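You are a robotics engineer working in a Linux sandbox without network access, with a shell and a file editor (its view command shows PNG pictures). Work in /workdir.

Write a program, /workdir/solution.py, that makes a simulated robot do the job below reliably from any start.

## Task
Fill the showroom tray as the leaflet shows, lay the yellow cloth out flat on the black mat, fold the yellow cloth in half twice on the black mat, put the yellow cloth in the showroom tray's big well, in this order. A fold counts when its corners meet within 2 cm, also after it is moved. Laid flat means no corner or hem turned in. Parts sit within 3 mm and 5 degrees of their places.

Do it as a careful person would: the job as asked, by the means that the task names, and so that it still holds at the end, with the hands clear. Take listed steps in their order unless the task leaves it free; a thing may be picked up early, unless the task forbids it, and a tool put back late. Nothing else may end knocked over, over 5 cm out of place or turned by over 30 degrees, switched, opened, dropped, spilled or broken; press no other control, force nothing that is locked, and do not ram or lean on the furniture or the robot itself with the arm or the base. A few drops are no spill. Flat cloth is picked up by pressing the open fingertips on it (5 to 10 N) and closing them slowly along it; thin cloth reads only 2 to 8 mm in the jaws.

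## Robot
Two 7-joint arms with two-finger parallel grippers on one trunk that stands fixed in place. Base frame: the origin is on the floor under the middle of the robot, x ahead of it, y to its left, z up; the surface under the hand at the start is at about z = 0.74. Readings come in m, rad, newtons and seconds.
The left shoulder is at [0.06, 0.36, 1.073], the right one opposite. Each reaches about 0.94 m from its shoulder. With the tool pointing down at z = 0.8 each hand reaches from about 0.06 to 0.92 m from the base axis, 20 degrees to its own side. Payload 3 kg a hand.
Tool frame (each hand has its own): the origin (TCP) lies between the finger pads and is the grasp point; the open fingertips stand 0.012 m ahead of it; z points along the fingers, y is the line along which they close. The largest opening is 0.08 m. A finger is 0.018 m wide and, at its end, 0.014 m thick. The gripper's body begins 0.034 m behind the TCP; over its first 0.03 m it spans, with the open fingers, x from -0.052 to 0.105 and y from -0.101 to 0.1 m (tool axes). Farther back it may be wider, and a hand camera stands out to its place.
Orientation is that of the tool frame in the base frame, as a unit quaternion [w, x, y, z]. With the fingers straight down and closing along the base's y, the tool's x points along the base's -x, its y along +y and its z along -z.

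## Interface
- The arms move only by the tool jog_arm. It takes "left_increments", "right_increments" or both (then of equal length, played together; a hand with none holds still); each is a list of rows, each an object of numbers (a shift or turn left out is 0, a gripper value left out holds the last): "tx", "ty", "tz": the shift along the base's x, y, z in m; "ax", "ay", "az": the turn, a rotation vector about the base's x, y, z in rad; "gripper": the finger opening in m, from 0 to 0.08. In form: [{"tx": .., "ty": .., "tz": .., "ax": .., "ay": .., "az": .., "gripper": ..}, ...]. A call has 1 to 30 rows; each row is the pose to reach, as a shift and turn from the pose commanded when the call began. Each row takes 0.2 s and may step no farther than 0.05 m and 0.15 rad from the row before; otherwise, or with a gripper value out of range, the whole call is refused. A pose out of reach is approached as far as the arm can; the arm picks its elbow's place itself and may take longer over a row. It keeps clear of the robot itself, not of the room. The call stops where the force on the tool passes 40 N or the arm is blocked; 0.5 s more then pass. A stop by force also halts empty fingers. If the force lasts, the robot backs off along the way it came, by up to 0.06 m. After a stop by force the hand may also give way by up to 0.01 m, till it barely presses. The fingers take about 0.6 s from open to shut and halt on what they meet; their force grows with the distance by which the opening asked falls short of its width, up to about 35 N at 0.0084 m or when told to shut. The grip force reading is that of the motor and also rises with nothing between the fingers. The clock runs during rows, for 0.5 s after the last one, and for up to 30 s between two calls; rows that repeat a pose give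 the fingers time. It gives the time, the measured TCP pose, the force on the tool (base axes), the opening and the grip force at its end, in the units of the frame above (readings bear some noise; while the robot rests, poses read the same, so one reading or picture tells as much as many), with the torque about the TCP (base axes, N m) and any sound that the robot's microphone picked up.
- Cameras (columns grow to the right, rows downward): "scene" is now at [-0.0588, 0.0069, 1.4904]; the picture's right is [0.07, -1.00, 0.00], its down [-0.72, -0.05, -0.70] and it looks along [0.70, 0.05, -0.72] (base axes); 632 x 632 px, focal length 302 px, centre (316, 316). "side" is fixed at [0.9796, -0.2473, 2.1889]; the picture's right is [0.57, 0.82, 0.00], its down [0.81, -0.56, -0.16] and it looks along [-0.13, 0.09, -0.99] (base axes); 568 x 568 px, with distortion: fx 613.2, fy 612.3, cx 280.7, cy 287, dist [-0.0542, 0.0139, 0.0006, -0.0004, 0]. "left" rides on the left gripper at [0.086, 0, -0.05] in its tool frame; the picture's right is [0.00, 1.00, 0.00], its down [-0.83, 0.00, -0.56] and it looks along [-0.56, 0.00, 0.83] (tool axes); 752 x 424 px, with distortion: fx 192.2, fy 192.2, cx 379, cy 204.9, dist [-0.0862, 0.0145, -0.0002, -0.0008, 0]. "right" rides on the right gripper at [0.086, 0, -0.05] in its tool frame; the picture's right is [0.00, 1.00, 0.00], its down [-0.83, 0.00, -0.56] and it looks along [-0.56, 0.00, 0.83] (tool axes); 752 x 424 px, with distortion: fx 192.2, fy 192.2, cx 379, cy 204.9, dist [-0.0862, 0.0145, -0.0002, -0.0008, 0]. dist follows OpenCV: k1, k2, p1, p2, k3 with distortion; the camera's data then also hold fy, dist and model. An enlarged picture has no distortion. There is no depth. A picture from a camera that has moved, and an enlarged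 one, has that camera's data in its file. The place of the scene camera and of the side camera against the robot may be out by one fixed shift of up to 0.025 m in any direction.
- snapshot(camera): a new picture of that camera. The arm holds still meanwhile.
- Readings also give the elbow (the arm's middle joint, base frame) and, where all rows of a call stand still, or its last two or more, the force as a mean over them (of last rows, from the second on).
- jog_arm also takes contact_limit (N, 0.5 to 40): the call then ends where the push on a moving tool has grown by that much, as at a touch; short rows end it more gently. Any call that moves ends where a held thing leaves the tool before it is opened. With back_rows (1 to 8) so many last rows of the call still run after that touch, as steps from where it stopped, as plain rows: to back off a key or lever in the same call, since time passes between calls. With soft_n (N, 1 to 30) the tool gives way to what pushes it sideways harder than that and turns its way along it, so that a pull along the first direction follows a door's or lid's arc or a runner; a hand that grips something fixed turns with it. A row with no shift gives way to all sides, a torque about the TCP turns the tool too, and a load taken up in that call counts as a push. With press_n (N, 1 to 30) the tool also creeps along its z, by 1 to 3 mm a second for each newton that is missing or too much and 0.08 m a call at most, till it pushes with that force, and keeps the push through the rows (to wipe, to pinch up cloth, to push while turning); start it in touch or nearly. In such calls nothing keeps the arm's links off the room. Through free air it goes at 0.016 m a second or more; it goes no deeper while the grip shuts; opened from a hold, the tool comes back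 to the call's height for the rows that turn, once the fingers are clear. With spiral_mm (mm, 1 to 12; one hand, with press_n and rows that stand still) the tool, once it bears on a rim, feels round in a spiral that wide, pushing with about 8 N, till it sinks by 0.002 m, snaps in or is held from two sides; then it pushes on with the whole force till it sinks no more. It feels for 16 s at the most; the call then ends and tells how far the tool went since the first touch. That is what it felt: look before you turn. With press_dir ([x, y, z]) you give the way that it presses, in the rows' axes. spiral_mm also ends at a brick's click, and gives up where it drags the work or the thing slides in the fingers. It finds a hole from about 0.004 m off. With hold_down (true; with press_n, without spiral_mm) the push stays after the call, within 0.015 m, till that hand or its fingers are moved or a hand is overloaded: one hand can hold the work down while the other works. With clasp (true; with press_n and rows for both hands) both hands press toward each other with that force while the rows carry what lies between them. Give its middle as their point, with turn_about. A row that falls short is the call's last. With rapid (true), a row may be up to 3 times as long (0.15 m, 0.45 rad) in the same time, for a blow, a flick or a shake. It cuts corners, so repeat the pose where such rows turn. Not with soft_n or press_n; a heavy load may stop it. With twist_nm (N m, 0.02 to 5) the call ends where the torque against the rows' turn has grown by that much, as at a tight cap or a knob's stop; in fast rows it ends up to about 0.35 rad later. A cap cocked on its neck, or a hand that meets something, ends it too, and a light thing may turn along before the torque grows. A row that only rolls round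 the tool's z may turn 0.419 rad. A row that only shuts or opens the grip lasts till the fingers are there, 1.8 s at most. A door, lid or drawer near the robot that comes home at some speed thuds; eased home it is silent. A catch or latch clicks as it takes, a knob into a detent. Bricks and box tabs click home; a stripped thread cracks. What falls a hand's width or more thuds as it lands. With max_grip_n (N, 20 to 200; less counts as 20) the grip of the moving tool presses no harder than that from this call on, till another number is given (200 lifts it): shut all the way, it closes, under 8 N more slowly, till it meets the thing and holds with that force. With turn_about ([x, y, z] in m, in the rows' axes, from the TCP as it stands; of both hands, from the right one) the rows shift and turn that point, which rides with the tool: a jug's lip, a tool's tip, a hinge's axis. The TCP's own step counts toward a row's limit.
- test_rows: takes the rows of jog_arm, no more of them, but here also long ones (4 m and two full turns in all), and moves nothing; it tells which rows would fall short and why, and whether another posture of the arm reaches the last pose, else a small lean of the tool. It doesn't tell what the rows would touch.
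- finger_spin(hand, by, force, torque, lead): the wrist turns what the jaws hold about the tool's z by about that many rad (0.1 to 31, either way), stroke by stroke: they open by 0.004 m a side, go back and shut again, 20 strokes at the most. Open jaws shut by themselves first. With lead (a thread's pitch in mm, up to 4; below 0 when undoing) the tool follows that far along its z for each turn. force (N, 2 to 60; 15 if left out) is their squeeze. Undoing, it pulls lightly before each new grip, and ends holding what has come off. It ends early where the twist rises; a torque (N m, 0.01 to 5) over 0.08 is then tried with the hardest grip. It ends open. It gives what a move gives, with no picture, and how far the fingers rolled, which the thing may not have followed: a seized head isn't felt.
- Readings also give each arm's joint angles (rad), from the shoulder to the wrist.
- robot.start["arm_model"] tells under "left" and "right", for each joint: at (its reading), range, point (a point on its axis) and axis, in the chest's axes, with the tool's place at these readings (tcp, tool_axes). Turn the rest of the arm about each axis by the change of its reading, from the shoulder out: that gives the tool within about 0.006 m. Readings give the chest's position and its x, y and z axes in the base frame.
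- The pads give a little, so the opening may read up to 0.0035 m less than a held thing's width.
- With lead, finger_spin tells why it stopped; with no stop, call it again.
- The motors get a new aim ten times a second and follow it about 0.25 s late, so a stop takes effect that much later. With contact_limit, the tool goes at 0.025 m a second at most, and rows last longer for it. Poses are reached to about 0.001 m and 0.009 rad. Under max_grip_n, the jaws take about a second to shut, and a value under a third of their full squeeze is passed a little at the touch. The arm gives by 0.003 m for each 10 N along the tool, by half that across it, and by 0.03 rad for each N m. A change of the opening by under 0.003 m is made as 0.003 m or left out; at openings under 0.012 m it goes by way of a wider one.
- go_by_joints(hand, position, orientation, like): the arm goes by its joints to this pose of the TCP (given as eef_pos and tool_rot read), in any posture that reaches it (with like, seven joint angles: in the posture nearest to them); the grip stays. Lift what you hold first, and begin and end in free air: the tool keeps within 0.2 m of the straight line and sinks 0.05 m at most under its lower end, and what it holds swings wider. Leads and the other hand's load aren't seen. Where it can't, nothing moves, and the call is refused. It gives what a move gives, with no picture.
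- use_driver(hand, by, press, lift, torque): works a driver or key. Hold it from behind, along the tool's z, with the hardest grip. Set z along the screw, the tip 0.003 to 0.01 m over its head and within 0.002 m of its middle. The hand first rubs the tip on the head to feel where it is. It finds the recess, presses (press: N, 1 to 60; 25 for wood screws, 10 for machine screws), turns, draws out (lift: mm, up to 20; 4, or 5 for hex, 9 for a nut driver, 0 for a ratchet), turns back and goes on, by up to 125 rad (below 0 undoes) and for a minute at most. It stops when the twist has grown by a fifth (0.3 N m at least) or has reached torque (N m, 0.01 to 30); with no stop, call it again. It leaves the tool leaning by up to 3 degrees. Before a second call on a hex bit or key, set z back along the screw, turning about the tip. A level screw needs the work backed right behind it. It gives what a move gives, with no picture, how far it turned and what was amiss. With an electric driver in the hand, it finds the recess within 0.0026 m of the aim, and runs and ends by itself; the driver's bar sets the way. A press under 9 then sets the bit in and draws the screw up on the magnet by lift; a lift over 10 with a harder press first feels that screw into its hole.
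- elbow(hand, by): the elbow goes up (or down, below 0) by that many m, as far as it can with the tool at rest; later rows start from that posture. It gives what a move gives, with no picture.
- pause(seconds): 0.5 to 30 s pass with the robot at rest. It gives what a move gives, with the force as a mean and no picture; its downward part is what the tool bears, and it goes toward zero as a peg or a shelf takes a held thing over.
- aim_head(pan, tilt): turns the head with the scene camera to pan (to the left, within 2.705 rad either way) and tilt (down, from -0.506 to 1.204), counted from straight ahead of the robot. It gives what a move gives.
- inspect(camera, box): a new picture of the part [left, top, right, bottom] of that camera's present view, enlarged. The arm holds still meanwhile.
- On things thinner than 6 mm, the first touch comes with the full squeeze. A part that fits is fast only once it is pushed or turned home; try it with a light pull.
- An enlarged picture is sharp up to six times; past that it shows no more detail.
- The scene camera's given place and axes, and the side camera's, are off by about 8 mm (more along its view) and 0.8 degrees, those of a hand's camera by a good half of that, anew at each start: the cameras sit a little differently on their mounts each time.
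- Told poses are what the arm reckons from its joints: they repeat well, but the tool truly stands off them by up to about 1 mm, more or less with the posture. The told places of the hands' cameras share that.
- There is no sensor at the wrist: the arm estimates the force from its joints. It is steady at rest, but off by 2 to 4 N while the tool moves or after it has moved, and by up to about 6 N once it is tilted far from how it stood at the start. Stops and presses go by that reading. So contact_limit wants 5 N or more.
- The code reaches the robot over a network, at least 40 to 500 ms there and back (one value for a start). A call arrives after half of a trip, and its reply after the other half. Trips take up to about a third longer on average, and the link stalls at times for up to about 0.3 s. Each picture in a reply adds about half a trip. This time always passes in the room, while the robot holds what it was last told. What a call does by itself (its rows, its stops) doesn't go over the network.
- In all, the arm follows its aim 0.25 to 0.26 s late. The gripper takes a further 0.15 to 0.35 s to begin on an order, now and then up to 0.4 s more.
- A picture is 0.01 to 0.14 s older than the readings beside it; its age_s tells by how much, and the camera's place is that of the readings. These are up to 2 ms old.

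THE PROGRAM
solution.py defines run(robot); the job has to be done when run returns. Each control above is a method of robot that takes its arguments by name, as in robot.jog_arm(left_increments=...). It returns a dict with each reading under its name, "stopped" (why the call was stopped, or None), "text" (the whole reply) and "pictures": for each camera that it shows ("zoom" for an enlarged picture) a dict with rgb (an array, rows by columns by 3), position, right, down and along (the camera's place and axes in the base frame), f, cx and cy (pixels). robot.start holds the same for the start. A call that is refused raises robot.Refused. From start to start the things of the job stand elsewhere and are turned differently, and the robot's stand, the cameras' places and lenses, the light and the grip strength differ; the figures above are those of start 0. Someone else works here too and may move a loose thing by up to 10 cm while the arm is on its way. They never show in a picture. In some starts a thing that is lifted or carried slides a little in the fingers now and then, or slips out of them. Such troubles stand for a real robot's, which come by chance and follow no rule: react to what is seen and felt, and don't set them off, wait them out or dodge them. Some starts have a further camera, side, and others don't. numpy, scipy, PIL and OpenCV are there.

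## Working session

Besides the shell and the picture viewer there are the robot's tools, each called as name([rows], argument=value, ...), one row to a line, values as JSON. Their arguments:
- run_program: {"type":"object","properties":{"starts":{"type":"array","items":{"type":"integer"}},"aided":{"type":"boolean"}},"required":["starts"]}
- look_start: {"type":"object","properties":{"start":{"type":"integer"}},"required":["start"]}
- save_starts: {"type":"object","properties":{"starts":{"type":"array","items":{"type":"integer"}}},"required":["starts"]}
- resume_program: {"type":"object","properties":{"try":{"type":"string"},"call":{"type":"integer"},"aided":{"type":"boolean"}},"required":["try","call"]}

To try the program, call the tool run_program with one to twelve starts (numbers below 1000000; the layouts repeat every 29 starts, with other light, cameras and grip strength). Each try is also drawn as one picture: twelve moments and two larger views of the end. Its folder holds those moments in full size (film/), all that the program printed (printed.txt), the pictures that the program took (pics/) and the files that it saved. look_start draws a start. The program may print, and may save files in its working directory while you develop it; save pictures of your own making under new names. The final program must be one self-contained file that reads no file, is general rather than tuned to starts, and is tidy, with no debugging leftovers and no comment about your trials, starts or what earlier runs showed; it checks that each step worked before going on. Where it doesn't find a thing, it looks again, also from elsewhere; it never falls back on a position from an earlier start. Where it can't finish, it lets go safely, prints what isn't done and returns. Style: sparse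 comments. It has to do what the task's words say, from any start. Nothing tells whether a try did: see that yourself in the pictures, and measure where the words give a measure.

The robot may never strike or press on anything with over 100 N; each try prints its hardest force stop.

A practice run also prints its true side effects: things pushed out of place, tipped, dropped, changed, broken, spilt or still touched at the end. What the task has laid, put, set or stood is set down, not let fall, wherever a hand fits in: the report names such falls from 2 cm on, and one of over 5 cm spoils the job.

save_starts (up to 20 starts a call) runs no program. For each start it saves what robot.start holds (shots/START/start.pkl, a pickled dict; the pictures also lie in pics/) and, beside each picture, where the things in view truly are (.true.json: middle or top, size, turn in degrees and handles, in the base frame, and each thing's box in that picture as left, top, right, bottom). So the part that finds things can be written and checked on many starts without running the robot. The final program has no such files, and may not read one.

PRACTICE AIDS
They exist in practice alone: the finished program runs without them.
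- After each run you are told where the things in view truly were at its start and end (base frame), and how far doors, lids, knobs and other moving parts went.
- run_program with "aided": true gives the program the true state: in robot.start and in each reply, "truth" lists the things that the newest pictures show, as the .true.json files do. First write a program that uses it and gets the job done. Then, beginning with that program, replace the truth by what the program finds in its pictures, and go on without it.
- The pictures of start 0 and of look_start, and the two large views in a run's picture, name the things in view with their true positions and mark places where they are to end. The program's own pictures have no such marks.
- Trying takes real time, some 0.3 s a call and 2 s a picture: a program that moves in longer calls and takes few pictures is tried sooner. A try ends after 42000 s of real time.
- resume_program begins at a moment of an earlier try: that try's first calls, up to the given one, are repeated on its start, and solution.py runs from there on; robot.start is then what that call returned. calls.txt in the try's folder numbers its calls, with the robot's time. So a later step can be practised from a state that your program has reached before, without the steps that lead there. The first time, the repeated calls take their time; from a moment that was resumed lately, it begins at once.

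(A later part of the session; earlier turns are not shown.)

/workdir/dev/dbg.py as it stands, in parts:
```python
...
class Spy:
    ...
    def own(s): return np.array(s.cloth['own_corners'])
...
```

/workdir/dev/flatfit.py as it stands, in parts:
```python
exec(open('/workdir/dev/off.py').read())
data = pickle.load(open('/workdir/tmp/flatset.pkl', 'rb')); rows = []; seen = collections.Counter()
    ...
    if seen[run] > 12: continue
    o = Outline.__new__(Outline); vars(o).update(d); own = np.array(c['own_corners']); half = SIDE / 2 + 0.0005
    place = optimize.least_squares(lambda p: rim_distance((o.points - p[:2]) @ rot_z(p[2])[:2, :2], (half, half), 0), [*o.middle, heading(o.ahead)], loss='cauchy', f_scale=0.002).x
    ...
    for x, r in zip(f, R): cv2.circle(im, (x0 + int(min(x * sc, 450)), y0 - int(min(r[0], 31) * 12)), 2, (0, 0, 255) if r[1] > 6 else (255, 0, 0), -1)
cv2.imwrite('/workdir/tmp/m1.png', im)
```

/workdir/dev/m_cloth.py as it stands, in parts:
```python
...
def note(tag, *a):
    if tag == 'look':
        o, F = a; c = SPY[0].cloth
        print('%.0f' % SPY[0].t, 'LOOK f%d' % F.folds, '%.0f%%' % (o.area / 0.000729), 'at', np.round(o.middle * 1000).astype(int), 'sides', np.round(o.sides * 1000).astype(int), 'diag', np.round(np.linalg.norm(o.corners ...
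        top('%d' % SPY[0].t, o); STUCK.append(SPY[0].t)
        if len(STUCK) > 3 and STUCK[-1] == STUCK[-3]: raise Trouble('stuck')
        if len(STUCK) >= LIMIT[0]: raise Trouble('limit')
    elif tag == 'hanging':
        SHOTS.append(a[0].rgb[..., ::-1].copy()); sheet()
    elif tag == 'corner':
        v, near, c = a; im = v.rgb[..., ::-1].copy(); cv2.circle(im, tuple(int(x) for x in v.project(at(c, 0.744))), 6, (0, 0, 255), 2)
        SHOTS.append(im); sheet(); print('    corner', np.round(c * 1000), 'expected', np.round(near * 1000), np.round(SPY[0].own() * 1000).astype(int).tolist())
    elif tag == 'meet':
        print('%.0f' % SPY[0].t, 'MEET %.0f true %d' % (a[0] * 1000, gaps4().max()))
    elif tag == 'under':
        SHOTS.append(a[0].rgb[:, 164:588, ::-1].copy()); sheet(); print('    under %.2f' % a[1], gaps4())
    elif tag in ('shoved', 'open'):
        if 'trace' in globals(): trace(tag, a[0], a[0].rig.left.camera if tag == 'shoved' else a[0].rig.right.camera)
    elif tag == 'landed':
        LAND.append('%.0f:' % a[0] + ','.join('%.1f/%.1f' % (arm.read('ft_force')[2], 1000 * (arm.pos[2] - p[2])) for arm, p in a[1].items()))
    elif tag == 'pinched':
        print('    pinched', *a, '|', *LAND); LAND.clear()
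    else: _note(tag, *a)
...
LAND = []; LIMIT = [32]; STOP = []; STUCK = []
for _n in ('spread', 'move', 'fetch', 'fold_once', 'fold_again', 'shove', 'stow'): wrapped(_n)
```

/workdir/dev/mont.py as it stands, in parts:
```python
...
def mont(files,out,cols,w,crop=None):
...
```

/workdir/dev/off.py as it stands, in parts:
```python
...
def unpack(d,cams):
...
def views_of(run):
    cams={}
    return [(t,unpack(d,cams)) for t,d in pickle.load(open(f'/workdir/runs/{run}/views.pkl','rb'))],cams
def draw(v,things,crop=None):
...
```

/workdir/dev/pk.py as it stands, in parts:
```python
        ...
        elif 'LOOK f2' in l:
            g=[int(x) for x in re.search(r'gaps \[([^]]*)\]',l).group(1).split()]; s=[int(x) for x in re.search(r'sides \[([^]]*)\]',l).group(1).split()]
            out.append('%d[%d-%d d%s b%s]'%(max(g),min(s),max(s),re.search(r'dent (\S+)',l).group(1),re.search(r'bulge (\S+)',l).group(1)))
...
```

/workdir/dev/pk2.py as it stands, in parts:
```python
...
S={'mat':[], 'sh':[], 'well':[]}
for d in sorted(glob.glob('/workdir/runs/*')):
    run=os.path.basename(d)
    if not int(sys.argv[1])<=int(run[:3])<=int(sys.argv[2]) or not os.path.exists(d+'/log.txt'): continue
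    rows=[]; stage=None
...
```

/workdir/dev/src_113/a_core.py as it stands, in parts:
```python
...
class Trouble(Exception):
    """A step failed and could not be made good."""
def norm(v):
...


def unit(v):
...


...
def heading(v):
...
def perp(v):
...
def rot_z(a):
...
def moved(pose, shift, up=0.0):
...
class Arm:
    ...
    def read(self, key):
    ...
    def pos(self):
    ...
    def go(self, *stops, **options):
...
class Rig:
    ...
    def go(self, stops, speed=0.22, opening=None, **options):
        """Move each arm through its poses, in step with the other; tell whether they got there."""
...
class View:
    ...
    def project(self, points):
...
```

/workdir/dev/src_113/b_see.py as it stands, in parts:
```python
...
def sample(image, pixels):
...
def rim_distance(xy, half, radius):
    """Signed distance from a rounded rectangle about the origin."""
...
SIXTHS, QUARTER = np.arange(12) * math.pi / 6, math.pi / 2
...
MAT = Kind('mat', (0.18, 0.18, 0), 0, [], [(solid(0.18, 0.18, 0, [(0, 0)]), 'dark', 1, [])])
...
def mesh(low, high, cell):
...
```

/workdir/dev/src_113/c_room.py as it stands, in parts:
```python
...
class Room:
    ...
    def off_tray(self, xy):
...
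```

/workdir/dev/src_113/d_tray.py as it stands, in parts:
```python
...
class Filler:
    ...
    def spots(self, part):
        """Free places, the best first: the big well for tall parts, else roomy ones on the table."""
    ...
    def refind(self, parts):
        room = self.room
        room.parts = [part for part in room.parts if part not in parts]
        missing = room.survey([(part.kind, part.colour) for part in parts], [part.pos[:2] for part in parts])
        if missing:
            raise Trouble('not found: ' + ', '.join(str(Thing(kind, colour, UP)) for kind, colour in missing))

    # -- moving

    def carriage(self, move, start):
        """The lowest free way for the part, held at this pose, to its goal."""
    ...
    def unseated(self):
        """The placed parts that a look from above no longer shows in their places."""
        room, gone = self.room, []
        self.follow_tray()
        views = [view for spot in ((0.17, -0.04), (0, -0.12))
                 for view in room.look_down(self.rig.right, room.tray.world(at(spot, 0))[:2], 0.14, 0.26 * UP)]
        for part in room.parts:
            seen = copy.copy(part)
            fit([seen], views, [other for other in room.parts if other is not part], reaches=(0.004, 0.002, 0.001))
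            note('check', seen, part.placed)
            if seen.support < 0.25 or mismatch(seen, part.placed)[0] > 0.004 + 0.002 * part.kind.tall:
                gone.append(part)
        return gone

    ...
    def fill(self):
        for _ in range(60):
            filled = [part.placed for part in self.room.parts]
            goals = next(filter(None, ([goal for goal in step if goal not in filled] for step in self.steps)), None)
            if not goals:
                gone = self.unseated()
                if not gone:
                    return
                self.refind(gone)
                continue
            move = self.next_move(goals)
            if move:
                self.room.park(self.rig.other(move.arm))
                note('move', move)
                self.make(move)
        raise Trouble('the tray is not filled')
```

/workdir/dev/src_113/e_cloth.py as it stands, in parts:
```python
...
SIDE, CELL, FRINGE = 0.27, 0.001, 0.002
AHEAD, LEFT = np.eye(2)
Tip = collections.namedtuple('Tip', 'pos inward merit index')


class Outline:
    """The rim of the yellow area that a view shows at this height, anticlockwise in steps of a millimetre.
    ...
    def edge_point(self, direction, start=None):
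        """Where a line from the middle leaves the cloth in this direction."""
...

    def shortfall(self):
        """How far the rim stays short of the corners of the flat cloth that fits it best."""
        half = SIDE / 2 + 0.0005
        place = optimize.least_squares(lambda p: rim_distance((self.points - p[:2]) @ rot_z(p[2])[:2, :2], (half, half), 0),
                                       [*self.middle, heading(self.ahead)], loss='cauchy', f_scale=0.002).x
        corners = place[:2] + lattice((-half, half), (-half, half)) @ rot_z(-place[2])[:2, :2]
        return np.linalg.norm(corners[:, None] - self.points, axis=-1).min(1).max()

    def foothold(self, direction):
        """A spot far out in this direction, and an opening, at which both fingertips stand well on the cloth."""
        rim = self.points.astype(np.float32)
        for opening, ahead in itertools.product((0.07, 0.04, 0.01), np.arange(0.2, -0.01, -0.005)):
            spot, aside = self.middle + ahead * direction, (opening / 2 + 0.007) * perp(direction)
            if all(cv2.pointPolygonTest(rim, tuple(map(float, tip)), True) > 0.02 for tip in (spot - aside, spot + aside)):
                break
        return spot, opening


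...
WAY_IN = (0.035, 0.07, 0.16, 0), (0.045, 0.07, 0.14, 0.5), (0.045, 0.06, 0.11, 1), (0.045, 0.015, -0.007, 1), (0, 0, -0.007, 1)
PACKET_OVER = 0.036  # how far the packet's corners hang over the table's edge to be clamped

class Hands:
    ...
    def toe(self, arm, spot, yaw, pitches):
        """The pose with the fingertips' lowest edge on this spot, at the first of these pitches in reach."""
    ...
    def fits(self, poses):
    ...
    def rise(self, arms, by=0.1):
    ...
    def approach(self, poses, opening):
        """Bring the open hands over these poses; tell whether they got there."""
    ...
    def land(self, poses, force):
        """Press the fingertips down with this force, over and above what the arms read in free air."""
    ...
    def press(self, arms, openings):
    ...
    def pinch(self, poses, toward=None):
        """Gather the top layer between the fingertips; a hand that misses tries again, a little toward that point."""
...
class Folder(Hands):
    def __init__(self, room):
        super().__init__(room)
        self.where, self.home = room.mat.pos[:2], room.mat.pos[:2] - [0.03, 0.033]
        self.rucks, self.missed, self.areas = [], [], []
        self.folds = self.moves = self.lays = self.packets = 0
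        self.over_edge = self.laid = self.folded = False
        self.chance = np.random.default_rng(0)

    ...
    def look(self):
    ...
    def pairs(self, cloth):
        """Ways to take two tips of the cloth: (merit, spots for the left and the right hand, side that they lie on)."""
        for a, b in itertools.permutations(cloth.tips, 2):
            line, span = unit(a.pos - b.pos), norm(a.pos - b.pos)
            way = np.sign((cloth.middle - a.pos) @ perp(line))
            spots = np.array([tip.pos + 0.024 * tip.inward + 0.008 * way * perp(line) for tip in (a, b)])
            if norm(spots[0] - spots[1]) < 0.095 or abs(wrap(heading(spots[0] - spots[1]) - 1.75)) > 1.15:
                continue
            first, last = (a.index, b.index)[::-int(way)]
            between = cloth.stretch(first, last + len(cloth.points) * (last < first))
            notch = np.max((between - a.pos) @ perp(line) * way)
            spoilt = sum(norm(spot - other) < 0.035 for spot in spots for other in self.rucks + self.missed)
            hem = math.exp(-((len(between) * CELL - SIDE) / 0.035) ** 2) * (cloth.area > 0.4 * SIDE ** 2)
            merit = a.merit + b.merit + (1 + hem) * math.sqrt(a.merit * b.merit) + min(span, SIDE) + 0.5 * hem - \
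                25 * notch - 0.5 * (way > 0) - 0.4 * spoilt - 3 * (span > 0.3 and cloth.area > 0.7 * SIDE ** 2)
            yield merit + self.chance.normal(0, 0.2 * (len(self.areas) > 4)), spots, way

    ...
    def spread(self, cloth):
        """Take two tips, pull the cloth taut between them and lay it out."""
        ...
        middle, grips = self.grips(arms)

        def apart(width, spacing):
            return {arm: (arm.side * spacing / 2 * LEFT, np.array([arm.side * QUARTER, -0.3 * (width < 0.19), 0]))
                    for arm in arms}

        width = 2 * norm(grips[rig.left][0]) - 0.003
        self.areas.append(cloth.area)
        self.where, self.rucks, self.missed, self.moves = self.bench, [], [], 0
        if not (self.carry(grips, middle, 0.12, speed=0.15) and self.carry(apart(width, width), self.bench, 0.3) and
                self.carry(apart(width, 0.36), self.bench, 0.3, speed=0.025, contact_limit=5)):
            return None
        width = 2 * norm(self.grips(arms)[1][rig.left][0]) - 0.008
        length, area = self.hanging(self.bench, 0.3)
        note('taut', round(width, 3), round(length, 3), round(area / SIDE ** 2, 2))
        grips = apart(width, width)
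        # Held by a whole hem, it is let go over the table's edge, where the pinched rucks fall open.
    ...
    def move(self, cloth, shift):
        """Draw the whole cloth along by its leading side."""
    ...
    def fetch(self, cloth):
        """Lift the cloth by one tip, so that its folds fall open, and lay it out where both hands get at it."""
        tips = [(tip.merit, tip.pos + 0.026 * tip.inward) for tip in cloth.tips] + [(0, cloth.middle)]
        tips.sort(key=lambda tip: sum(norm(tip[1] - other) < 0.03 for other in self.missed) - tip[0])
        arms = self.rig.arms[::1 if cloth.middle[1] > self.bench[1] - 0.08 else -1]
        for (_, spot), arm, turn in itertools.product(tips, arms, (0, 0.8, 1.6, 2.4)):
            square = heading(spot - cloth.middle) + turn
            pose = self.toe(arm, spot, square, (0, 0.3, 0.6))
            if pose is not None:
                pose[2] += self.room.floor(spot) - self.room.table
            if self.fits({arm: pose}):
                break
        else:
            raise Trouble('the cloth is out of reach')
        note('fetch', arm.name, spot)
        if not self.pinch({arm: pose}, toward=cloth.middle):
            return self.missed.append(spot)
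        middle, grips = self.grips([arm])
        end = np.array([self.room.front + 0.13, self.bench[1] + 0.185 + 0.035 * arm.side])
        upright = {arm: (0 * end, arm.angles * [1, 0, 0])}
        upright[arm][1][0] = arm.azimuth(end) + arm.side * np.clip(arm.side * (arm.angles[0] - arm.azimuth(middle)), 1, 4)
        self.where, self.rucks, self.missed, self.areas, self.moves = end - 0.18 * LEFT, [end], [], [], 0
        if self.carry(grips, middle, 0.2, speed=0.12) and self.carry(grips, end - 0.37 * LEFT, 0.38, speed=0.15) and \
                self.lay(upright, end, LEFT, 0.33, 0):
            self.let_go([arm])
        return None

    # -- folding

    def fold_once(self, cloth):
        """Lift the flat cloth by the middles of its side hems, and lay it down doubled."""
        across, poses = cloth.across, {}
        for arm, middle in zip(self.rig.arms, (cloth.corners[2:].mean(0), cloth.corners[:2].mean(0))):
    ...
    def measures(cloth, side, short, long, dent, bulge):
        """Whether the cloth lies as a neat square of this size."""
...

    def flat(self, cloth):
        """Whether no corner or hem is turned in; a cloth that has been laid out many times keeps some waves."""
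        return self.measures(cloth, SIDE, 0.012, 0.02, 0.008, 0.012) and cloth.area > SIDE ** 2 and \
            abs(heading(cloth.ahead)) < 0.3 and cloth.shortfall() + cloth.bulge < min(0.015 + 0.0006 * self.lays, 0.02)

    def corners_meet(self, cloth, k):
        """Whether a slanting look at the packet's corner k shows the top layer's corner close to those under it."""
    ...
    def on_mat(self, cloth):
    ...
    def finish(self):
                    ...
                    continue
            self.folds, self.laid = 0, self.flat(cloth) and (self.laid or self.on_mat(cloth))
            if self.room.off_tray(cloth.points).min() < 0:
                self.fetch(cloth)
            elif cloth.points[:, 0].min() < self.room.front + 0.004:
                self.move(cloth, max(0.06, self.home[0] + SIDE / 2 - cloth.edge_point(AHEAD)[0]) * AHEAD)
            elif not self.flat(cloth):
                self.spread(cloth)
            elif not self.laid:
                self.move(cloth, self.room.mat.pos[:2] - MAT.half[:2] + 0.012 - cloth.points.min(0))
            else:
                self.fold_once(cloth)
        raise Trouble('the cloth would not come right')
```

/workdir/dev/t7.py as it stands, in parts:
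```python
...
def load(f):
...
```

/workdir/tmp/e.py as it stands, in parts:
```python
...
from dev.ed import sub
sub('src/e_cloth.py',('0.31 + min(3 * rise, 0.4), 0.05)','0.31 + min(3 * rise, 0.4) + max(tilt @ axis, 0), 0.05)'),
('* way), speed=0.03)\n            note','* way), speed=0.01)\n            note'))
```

```bash
cd /workdir && python3 - <<'E'
import sys; sys.path.insert(0,'.')
from dev.ed import sub
sub('src/d_tray.py',
("if seen.support < 0.25 or mismatch", "if seen.support < 0.15 or mismatch"),
("""                if not gone:
                    return
                self.refind(gone)
                continue""", """                if gone:
                    self.refind(gone)
                if all(part.placed for part in self.room.parts):
                    return
                continue"""),
("""for kind, colour in missing))
""", """for kind, colour in missing))
        for old, new in itertools.product(parts, room.parts):
            if old.placed and str(old) == str(new) and not new.fallen and norm(new.pos - old.placed.pos) < 0.003:
                new.rot, new.sunk, new.placed = old.rot, old.sunk, old.placed
"""))
E
cat > dev/heaps.py <<'E'
exec(open('/workdir/dev/off.py').read())
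import re
ims = []; seen = set()
for d in sorted(glob.glob('/workdir/runs/*'))[::-1]:
    run = os.path.basename(d); n = int(run.split('start')[1]) % 29
    if run[:3] not in ('082', '088', '097', '101', '106', '113') or n in seen or not os.path.exists(d + '/views.pkl'): continue
    l = [l for l in open(d + '/log.txt') if ' pair ' in l]
    if not l: continue
    seen.add(n); t = float(l[0].split()[0]); spots = np.array([[float(x) for x in s.split()] for s in re.findall(r'\[([^]]*)\]', l[0])[:2]])
    raw = pickle.load(open(d + '/views.pkl', 'rb')); tag, dd = min(((tag, v) for tag, v in raw if 'view_of' in tag), key=lambda x: abs(float(x[0].split('@')[1]) - t)); v = unpack(dd, {})
    c = [x for x in v.things if 'cloth' in x['name']][0]; own = np.array(c['own_corners']); o = Outline(v, 0.744, own[:, :2].mean(0)); m = o.middle
    g = mesh(m + 0.15, m - 0.15, -0.0005); im = sample(v.rgb, v.project(np.dstack([g, np.full(g.shape[:2], 0.744)])))[..., ::-1].copy()
    f = lambda p: np.round((m + 0.15 - p)[..., ::-1] / 0.0005).astype(np.int32); line = unit(spots[0] - spots[1])
    for s in spots:
        tip = min(o.tips, key=lambda tip: norm(tip.pos + 0.024 * tip.inward - s)); way = np.sign((m - tip.pos) @ perp(line))
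        for p, col in ((s, (255, 0, 0)), (tip.pos + 0.038 * tip.inward + 0.005 * way * perp(line), (0, 0, 255))):
            for e in (1, -1): cv2.polylines(im, [f(p + np.array([(-9, 20), (9, 20), (9, 34), (-9, 34)]) @ np.array([line, e * perp(line)]) / 1000)], True, col, 2)
    for k, p in enumerate(own): cv2.putText(im, str(k), tuple(int(x) for x in f(p[:2]) + [-8, 8]), 0, 0.8, (255, 255, 255), 2)
    cv2.putText(im, run[-3:], (3, 30), 0, 1, (0, 0, 255), 2); ims.append(im)
mont(ims[:24], '/workdir/tmp/m1.png', 6, 290)
E
python3 dev/heaps.py
```

```text
(no output)
```

View /workdir/tmp/m1.png

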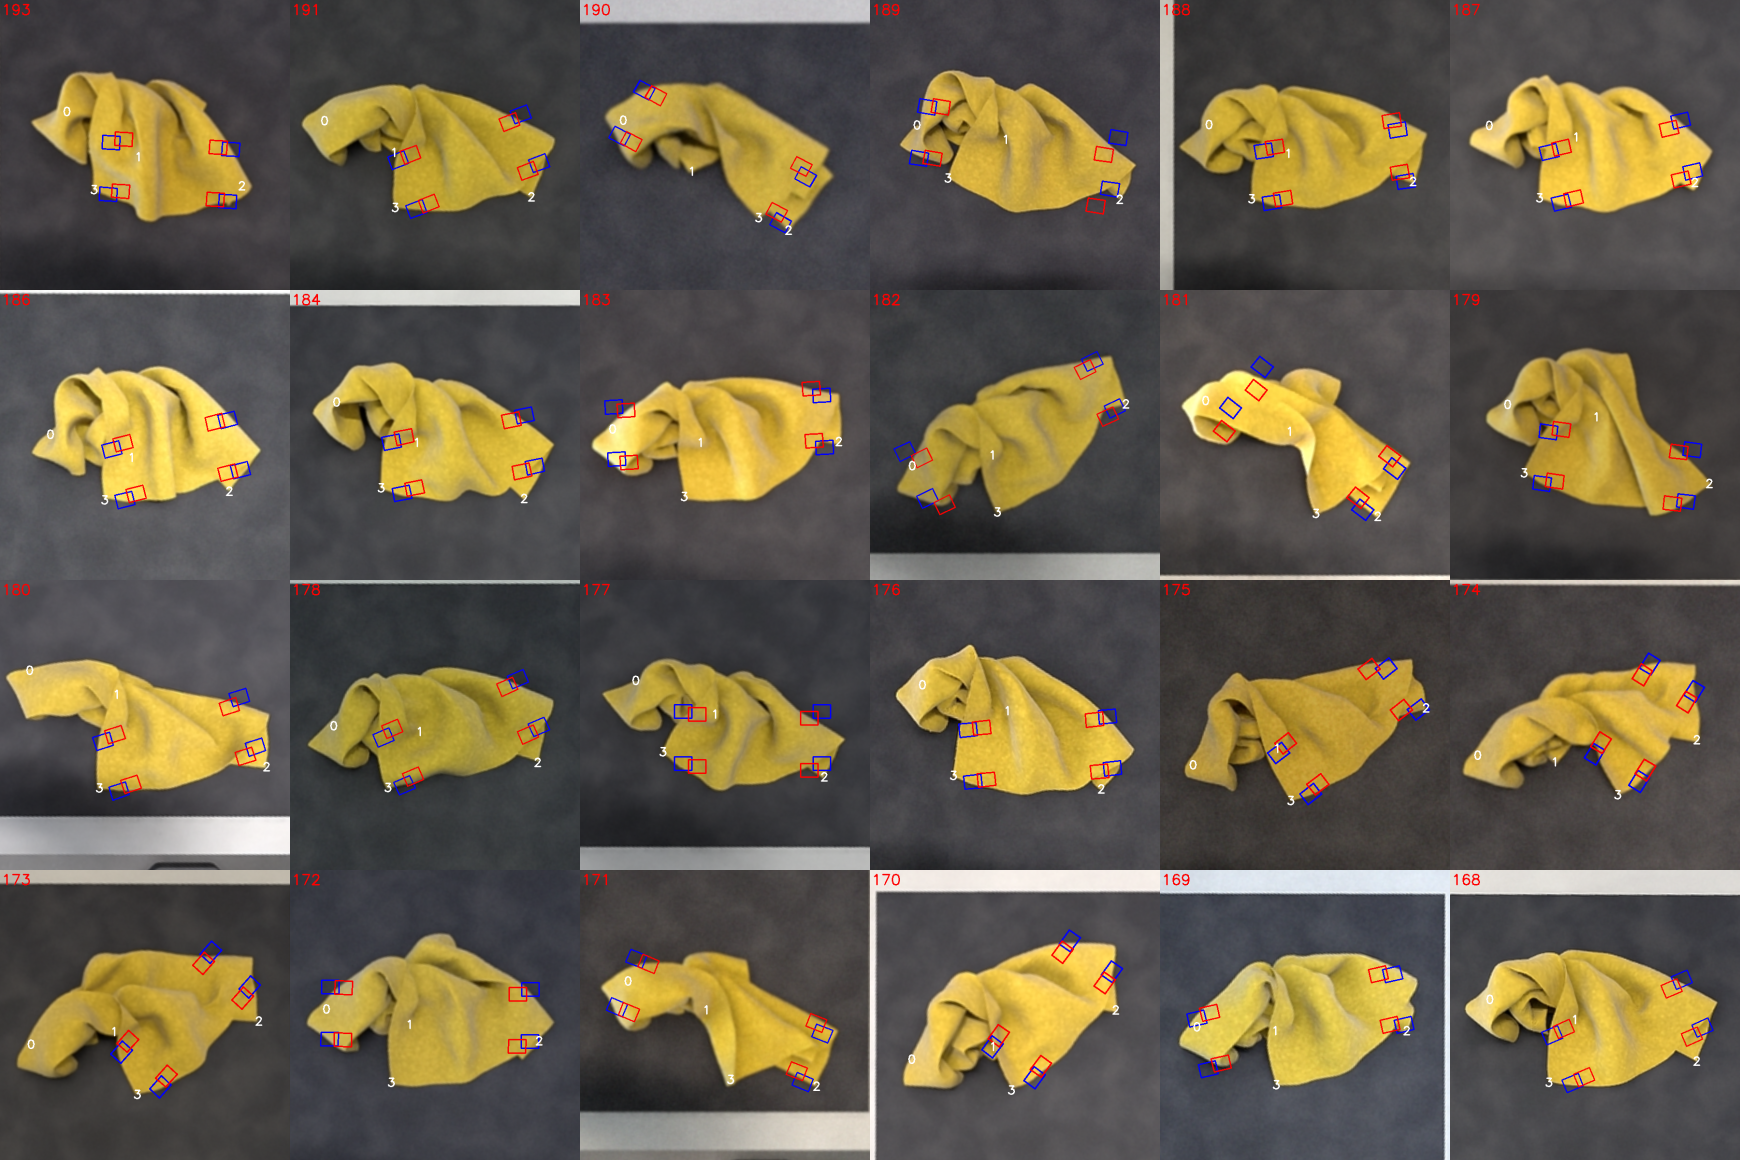

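```bash
cd /workdir && python3 - <<'E'
import sys; sys.path.insert(0,'.')
from dev.ed import sub
s=open('src/e_cloth.py').read()
a=s.index("    def shortfall(self):"); b=s.index("    def foothold(")
s=s[:a]+'''    def against_square(self):
        """How far the rim lies inside the flat cloth that fits it best, and how it fills each corner of that."""
        half, nooks = SIDE / 2 + 0.0005, []
        place = optimize.least_squares(lambda p: rim_distance((self.points - p[:2]) @ rot_z(p[2])[:2, :2], (half, half), 0),
                                       [*self.middle, heading(self.ahead)], loss='cauchy', f_scale=0.002).x
        for k in range(4):
            axes = rot_z(place[2] + (k + 2) * QUARTER)[:2, :2]
            inside = half - (self.points - place[:2]) @ axes
            far = np.linalg.norm(inside, axis=1)
            near = inside[far < far.min() + 0.05]
            depth = (near - near.min(0)) @ unit([1, 1])
            blunt = np.ptp(near[depth < depth.min() + 0.006] @ unit([1, -1]))
            nooks.append(Nook(place[:2] + axes @ (half - near.min(0)), axes @ unit([1, 1]), far.min() + depth.min() + blunt / 4))
        return -rim_distance(inside - half, (half, half), 0).min(), nooks

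'''+s[b:]
open('src/e_cloth.py','w').write(s)
sub('src/e_cloth.py',
("""'pos inward merit index')
""", """'pos inward merit index')
Nook = collections.namedtuple('Nook', 'pos out flaw')  # where two hems would meet, and how badly the cloth falls short there
"""),
("""            spots = np.array([tip.pos + 0.024 * tip.inward + 0.008 * way * perp(line) for tip in (a, b)])""",
"""            # A pinch at the very tip would crease the corner for good.
            spots = np.array([tip.pos + (0.025 if heap else 0.038) * tip.inward + 0.007 * way * perp(line) for tip in (a, b)])"""),
("""        for a, b in itertools.permutations(cloth.tips, 2):""", """        heap = cloth.area < 0.36 * SIDE ** 2
        for a, b in itertools.permutations(cloth.tips, 2):"""),
("min(span, SIDE) + 0.5 * hem - \\", "(1 + 20 * heap) * min(span, SIDE) + 0.5 * hem - \\"),
("tip.pos + 0.026 * tip.inward) for tip", "tip.pos + 0.038 * tip.inward) for tip"),
("""    # -- folding
""", '''    def uncurl(self, cloth, k):
        """Plough a corner open that is curled in on top, and bend its crease the other way with a half pinch."""
        self.moves = 0
        for _ in range(3):
            nook = cloth.against_square()[1][k]
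            for pitch, arm, side in itertools.product((0, 0.15, 0.3), self.rig.arms, (1, -1)):
                start, end = ({arm: self.toe(arm, nook.pos - inside * nook.out, heading(side * perp(nook.out)), [pitch])}
                              for inside in (0.069, 0.019))
                if self.fits(start) and self.fits(end):
                    if self.approach(start, 0.024) and self.land(start, 4):
                        arm.go(*[moved(arm.pose, far * nook.out, up) for far, up in PLOUGH], speed=0.02)
                        self.press([arm], [0.024] * 6)
                        self.press([arm], (0.021, 0.017, 0.014, 0.014, 0.014))
                        self.rise([arm], 0.06)
                    return
            self.move(cloth, -0.06 * AHEAD)
            cloth = self.look()

    # -- folding
'''),
("PACKET_OVER =", "PLOUGH = (0, 0.002), (0.01, 0.002), (0.028, 0.008), (0.04, 0.005), (0.05, 0.002)\nPACKET_OVER ="),
('''    def flat(self, cloth):
        """Whether no corner or hem is turned in; a cloth that has been laid out many times keeps some waves."""
        return self.measures(cloth, SIDE, 0.012, 0.02, 0.008, 0.012) and cloth.area > SIDE ** 2 and \\
            abs(heading(cloth.ahead)) < 0.3 and cloth.shortfall() + cloth.bulge < min(0.015 + 0.0006 * self.lays, 0.02)

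''', ''),
("""            self.folds, self.laid = 0, self.flat(cloth) and (self.laid or self.on_mat(cloth))
""", """            self.work_on(cloth)
        raise Trouble('the cloth would not come right')

    def work_on(self, cloth):
        \"\"\"The next step with a cloth that is no neat packet.\"\"\"
        inset, nooks = cloth.against_square()
        out = inset < 0.014 and cloth.area > SIDE ** 2 and abs(heading(cloth.ahead)) < 0.3
        # A corner that has been handled much keeps some waves.
        turned = [k for k, nook in enumerate(nooks) if nook.flaw > 0.0225 + 0.0005 * self.lays + 0.002 * (k in self.uncurled)]
        curled = [k for k in turned if k not in self.uncurled and max(nook.flaw for nook in nooks) < 0.042]
        flat = out and inset < 0.009 and not turned
        self.folds, self.laid = 0, flat and (self.laid or self.on_mat(cloth))
"""),
("""            if self.room.off_tray(cloth.points).min() < 0:
                self.fetch(cloth)
            elif cloth.points[:, 0].min() < self.room.front + 0.004:
                self.move(cloth, max(0.06, self.home[0] + SIDE / 2 - cloth.edge_point(AHEAD)[0]) * AHEAD)
            elif not self.flat(cloth):
                self.spread(cloth)
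            elif not self.laid:
                self.move(cloth, self.room.mat.pos[:2] - MAT.half[:2] + 0.012 - cloth.points.min(0))
            else:
                self.fold_once(cloth)
        raise Trouble('the cloth would not come right')
""", """        if self.room.off_tray(cloth.points).min() < 0:
            self.fetch(cloth)
        elif cloth.points[:, 0].min() < self.room.front + 0.004:
            self.move(cloth, max(0.06, self.home[0] + SIDE / 2 - cloth.edge_point(AHEAD)[0]) * AHEAD)
        elif out and curled:
            self.uncurled.append(curled[0])
            self.uncurl(cloth, curled[0])
        elif not flat:
            self.spread(cloth)
        elif not self.laid:
            self.move(cloth, self.room.mat.pos[:2] - MAT.half[:2] + 0.012 - cloth.points.min(0))
        else:
            self.fold_once(cloth)
"""),
("self.rucks, self.missed, self.areas = [], [], []", "self.rucks, self.missed, self.areas, self.uncurled = [], [], [], []"),
("self.where, self.rucks, self.missed, self.moves = self.bench, [], [], 0", "self.where, self.rucks, self.missed, self.uncurled, self.moves = self.bench, [], [], [], 0"),
)
sub('dev/m_cloth.py', ("short %.0f' % (o.dent * 1000, o.bulge * 1000, o.shortfall() * 1000)", "short %.0f flaws %s' % (o.dent * 1000, o.bulge * 1000, o.against_square()[0] * 1000, [round(n.flaw * 1000) for n in o.against_square()[1]] * (o.area > 0.07))"),
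("'shove', 'stow')", "'shove', 'stow', 'uncurl')"), ("if F.folds else []", "if F.folds or o.area > 0.07 else []"))
E
cat dev/cu3.py; python3 dev/cu3.py 2>&1 | tail -40
```

```text
exec(open('/workdir/dev/off.py').read())
cases = pickle.load(open('/workdir/tmp/cu.pkl', 'rb')); ims = []
FINE = 0.00025
def top_corner(view, corner, out, z):
    grid = corner + mesh(np.array([-0.05, -0.04]), np.array([0.015, 0.04]), FINE) @ np.array([out, perp(out)])
    px = view.project(np.dstack([grid, np.full(grid.shape[:2], z)]))
    mask = sample(tint(view, 'yellow'), px) > 0.5
    g = ndimage.gaussian_gradient_magnitude(np.log(sample(view.rgb, px).sum(-1) + 10.0), 1.2)
    smooth = ndimage.binary_opening(mask & (g < 0.012 + 2.5 * np.median(g[mask])), iterations=3)
    labels = ndimage.label(smooth)[0]
    seed = np.bincount(labels[:40, 120:200].ravel(), minlength=2)[1:].argmax() + 1
    top = grid[labels == seed]
    return top[np.argmax(top @ out)], grid[ndimage.binary_opening(mask, iterations=2)], labels == seed
for name, top, close in cases:
    cams = {}; top = unpack(top, cams); V = [unpack(c, cams) for c in close]
    own = np.array([x for x in V[0].things if 'cloth' in x['name']][0]['own_corners'])
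    o = Outline(top, 0.752, own.mean(0)[:2]); out = unit(o.ahead + o.across); res = []
    fan = np.array([along(heading(out) + a) for a in np.linspace(-0.6, 0.6, 7)])
    for v in V:
        T, P, lab = top_corner(v, o.corners[2], out, 0.752)
        near = o.points[np.linalg.norm(o.points - o.corners[2], axis=1) < 0.03]; P = P[np.linalg.norm(P - o.corners[2], axis=1) < 0.03]
        res.append('%2.0f/%2.0f' % (1000 * ((near - T) @ fan.T).max(), 1000 * ((P - T) @ fan.T).max()))
    print('%-9s true %2.0f' % (name, 1000 * max(norm(a - b) for a in own for b in own)), *res, '|', np.round((own - [*o.corners[2], 0.748]) @ rot_z(heading(out)) * 1000).astype(int).tolist())
173 972   true 18 15/14 15/14 14/13 | [[-6, -2, 1], [-17, -5, 11], [-1, -1, 4], [-5, 0, 1]]
173 1837  true 17 21/23 20/20  3/ 3 | [[-2, -1, 1], [-14, -5, 11], [-3, 2, 7], [-4, -1, 2]]
173 2995  true 29 29/31 27/28  2/ 1 | [[-1, 0, 1], [-11, -10, 1], [-19, -4, 15], [-29, 1, 6]]
174 1135  true  6  4/ 3  4/ 3  4/ 2 | [[-1, 0, 6], [-2, -2, 2], [-4, 4, 3], [-5, 2, 4]]
174 1544  true 20 13/13 12/ 9 14/15 | [[0, 9, 3], [-2, 0, 5], [-3, 1, 12], [-11, -8, 1]]
174 2137  true 27 37/31 32/29 39/33 | [[-21, -15, 21], [-4, -7, 4], [-3, 2, 10], [-13, 2, 6]]
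175 1401  true 19 22/20 15/17 23/19 | [[-1, -1, 5], [-2, -13, 1], [-10, -1, 4], [-17, -11, 6]]
175 2144  true 13 11/11 12/ 5 11/12 | [[-5, 6, 10], [-4, 1, 11], [-6, 7, 1], [-6, 9, 1]]
176 2056  true 17 21/16 20/17 21/16 | [[-8, 7, 4], [-2, 0, 9], [-10, 15, 8], [-16, -1, 8]]
176 3320  true 16 22/21 19/17  6/ 6 | [[-6, 4, 1], [-14, -4, 12], [-7, 0, 8], [-1, -1, 6]]
177 1002  true 13 12/ 9 13/ 9  5/ 2 | [[-1, 2, 4], [-7, 8, 5], [-6, 3, 8], [-7, -5, 1]]
177 1605  true 15 20/17  4/ 2 12/ 1 | [[-9, 2, 2], [-3, -1, 4], [-17, -3, 4], [-18, -3, 5]]
177 2570  true 26 33/25  8/ 4 36/21 | [[-3, 1, 7], [-12, -10, 5], [-23, -15, 11], [-21, -10, 5]]
178 2049  true 28 11/11 11/11  3/ 5 | [[-1, 0, 5], [-28, 5, 6], [-8, 0, 6], [-6, -8, 1]]
178 3914  true 19 17/18  2/ 2 17/18 | [[-6, -3, 10], [-19, -3, 2], [-1, 0, 4], [-11, -7, 9]]
180 1252  true 11 14/12 15/13  3/ 5 | [[0, 1, 4], [0, 0, 4], [-8, 8, 6], [-7, 5, 9]]
180 2266  true 11  5/ 7  5/ 9  1/ 3 | [[-1, 2, 5], [-4, 8, 4], [0, 5, 2], [1, -2, 1]]
179 1721  true 11 10/11  7/ 8 11/12 | [[0, -2, 1], [-8, -4, 7], [-3, -6, 8], [-7, -10, 1]]
181 856   true 20 14/16 15/12  3/ 4 | [[1, 2, 1], [-6, -14, 1], [-9, 5, 5], [-11, 1, 5]]
182 1700  true 23  9/ 8  7/ 6 10/10 | [[-2, 7, 1], [-3, -1, 4], [-1, -2, 7], [-22, -3, 0]]
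183 1242  true 14  8/ 8  5/ 6  9/ 9 | [[-3, 13, 4], [-5, 0, 4], [1, 0, 6], [-7, 2, 1]]
184 1315  true 16  9/10  9/11  3/ 2 | [[0, -1, 2], [-6, 10, 8], [-3, 2, 8], [-4, -4, 1]]
186 1437  true 36 38/31 15/16 40/29 | [[-5, 10, 5], [-16, -10, 7], [-26, -18, 13], [-2, 0, 11]]
187 1632  true 10 11/14 12/13  1/ 2 | [[-1, -2, 1], [-4, -2, 3], [-5, 3, 8], [-7, -1, 8]]
```

```bash
cd /workdir && wc -l src/*.py && cat dev/mk.sh && cat dev/k5.py && cat dev/m_cloth.py
```

```text
   338 src/a_core.py
   467 src/b_see.py
   315 src/c_room.py
   529 src/d_tray.py
   711 src/e_cloth.py
    41 src/f_main.py
  2401 total
#!/bin/bash
cd /workdir; cat src/*.py dev/dbg.py dev/hooks.py dev/bases_data.py dev/res.py $(for j in $@; do echo dev/$j.py; done) > solution.py; python3 -m py_compile solution.py; date

def closeups(F):
    room, arm = F.room, F.rig.right
    c = at(Outline(LAST[0], 0.752, F.where).corners[2], 0.752) - [0.012, 0.012, 0]
    for h in (0.78, 0.0, 1.57):
        if room.aim(arm, c, [c + at(d * along(h), 0.17) for d in (0.15, 0.11, 0.07)]): arm.camera.zoom(cube(c, [0.04, 0.04, 0.01]))
def job(robot):
    rig = Rig(robot); room = Room(rig); fill_tray(room); LIMIT[0] = 99
    print('%.0f' % SPY[0].t, 'TRAY FILLED')
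    pickle.dump(dict(start={k: robot.start[k] for k in ('arm_model', 'chest position')}, cams={c.name: (c.mount.tolist(), c.gain.tolist()) for c in (rig.head, rig.left.camera, rig.right.camera)},
                     well=room.tray.pos.tolist(), leaflet=[v.tolist() for v in room.leaflet]), open('base.pkl', 'wb'))
    ends = []
    for k in range(1):
        F = Folder(room)
        if k: F.where = room.tray.pos[:2]
        F.finish(); ends.append(int(gaps4().max()))
        if SPY[0].t > 2100: break
    clear_hands(room); return str(ends)
def run(robot): guarded(robot, job)

def gaps4():
    c = SPY[0].own(); return np.round([norm(c[i] - c[j]) * 1000 for i, j in ((0, 1), (1, 2), (2, 3), (3, 0), (0, 2), (1, 3))]).astype(int)
_note = note
def note(tag, *a):
    if tag == 'look':
        o, F = a; c = SPY[0].cloth
        print('%.0f' % SPY[0].t, 'LOOK f%d' % F.folds, '%.0f%%' % (o.area / 0.000729), 'at', np.round(o.middle * 1000).astype(int), 'sides', np.round(o.sides * 1000).astype(int), 'diag', np.round(np.linalg.norm(o.corners[:2] - o.corners[2:], axis=1) * 1000).astype(int), 'dent %.0f bulge %.0f short %.0f flaws %s' % (o.dent * 1000, o.bulge * 1000, o.against_square()[0] * 1000, [round(n.flaw * 1000) for n in o.against_square()[1]] * (o.area > 0.07)), '| open', c['lies_open'], 'gaps', gaps4(), 'top', c['top_z'], *([np.round(SPY[0].own() * 1000).astype(int).tolist()] if F.folds or o.area > 0.07 else []))
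        top('%d' % SPY[0].t, o); STUCK.append(SPY[0].t)
        if len(STUCK) > 3 and STUCK[-1] == STUCK[-3]: raise Trouble('stuck')
        if len(STUCK) >= LIMIT[0]: raise Trouble('limit')
    elif tag == 'hanging':
        SHOTS.append(a[0].rgb[..., ::-1].copy()); sheet()
    elif tag == 'corner':
        v, near, c = a; im = v.rgb[..., ::-1].copy(); cv2.circle(im, tuple(int(x) for x in v.project(at(c, 0.744))), 6, (0, 0, 255), 2)
        SHOTS.append(im); sheet(); print('    corner', np.round(c * 1000), 'expected', np.round(near * 1000), np.round(SPY[0].own() * 1000).astype(int).tolist())
    elif tag == 'meet':
        print('%.0f' % SPY[0].t, 'MEET %.0f true %d' % (a[0] * 1000, gaps4().max()))
    elif tag == 'under':
        SHOTS.append(a[0].rgb[:, 164:588, ::-1].copy()); sheet(); print('    under %.2f' % a[1], gaps4())
    elif tag in ('shoved', 'open'):
        if 'trace' in globals(): trace(tag, a[0], a[0].rig.left.camera if tag == 'shoved' else a[0].rig.right.camera)
    elif tag == 'landed':
        LAND.append('%.0f:' % a[0] + ','.join('%.1f/%.1f' % (arm.read('ft_force')[2], 1000 * (arm.pos[2] - p[2])) for arm, p in a[1].items()))
    elif tag == 'pinched':
        print('    pinched', *a, '|', *LAND); LAND.clear()
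    else: _note(tag, *a)
def wrapped(name):
    plain = getattr(Folder, name)
    def f(self, *a, **k):
        print('%.0f' % SPY[0].t, ' >', name, *[np.round(x, 3) for x in a if isinstance(x, np.ndarray)]); r = plain(self, *a, **k)
        if STOP and name == STOP[0]: self.look(); raise Trouble('stop')
        return r
    setattr(Folder, name, f)
LAND = []; LIMIT = [32]; STOP = []; STUCK = []
for _n in ('spread', 'move', 'fetch', 'fold_once', 'fold_again', 'shove', 'stow', 'uncurl'): wrapped(_n)
```

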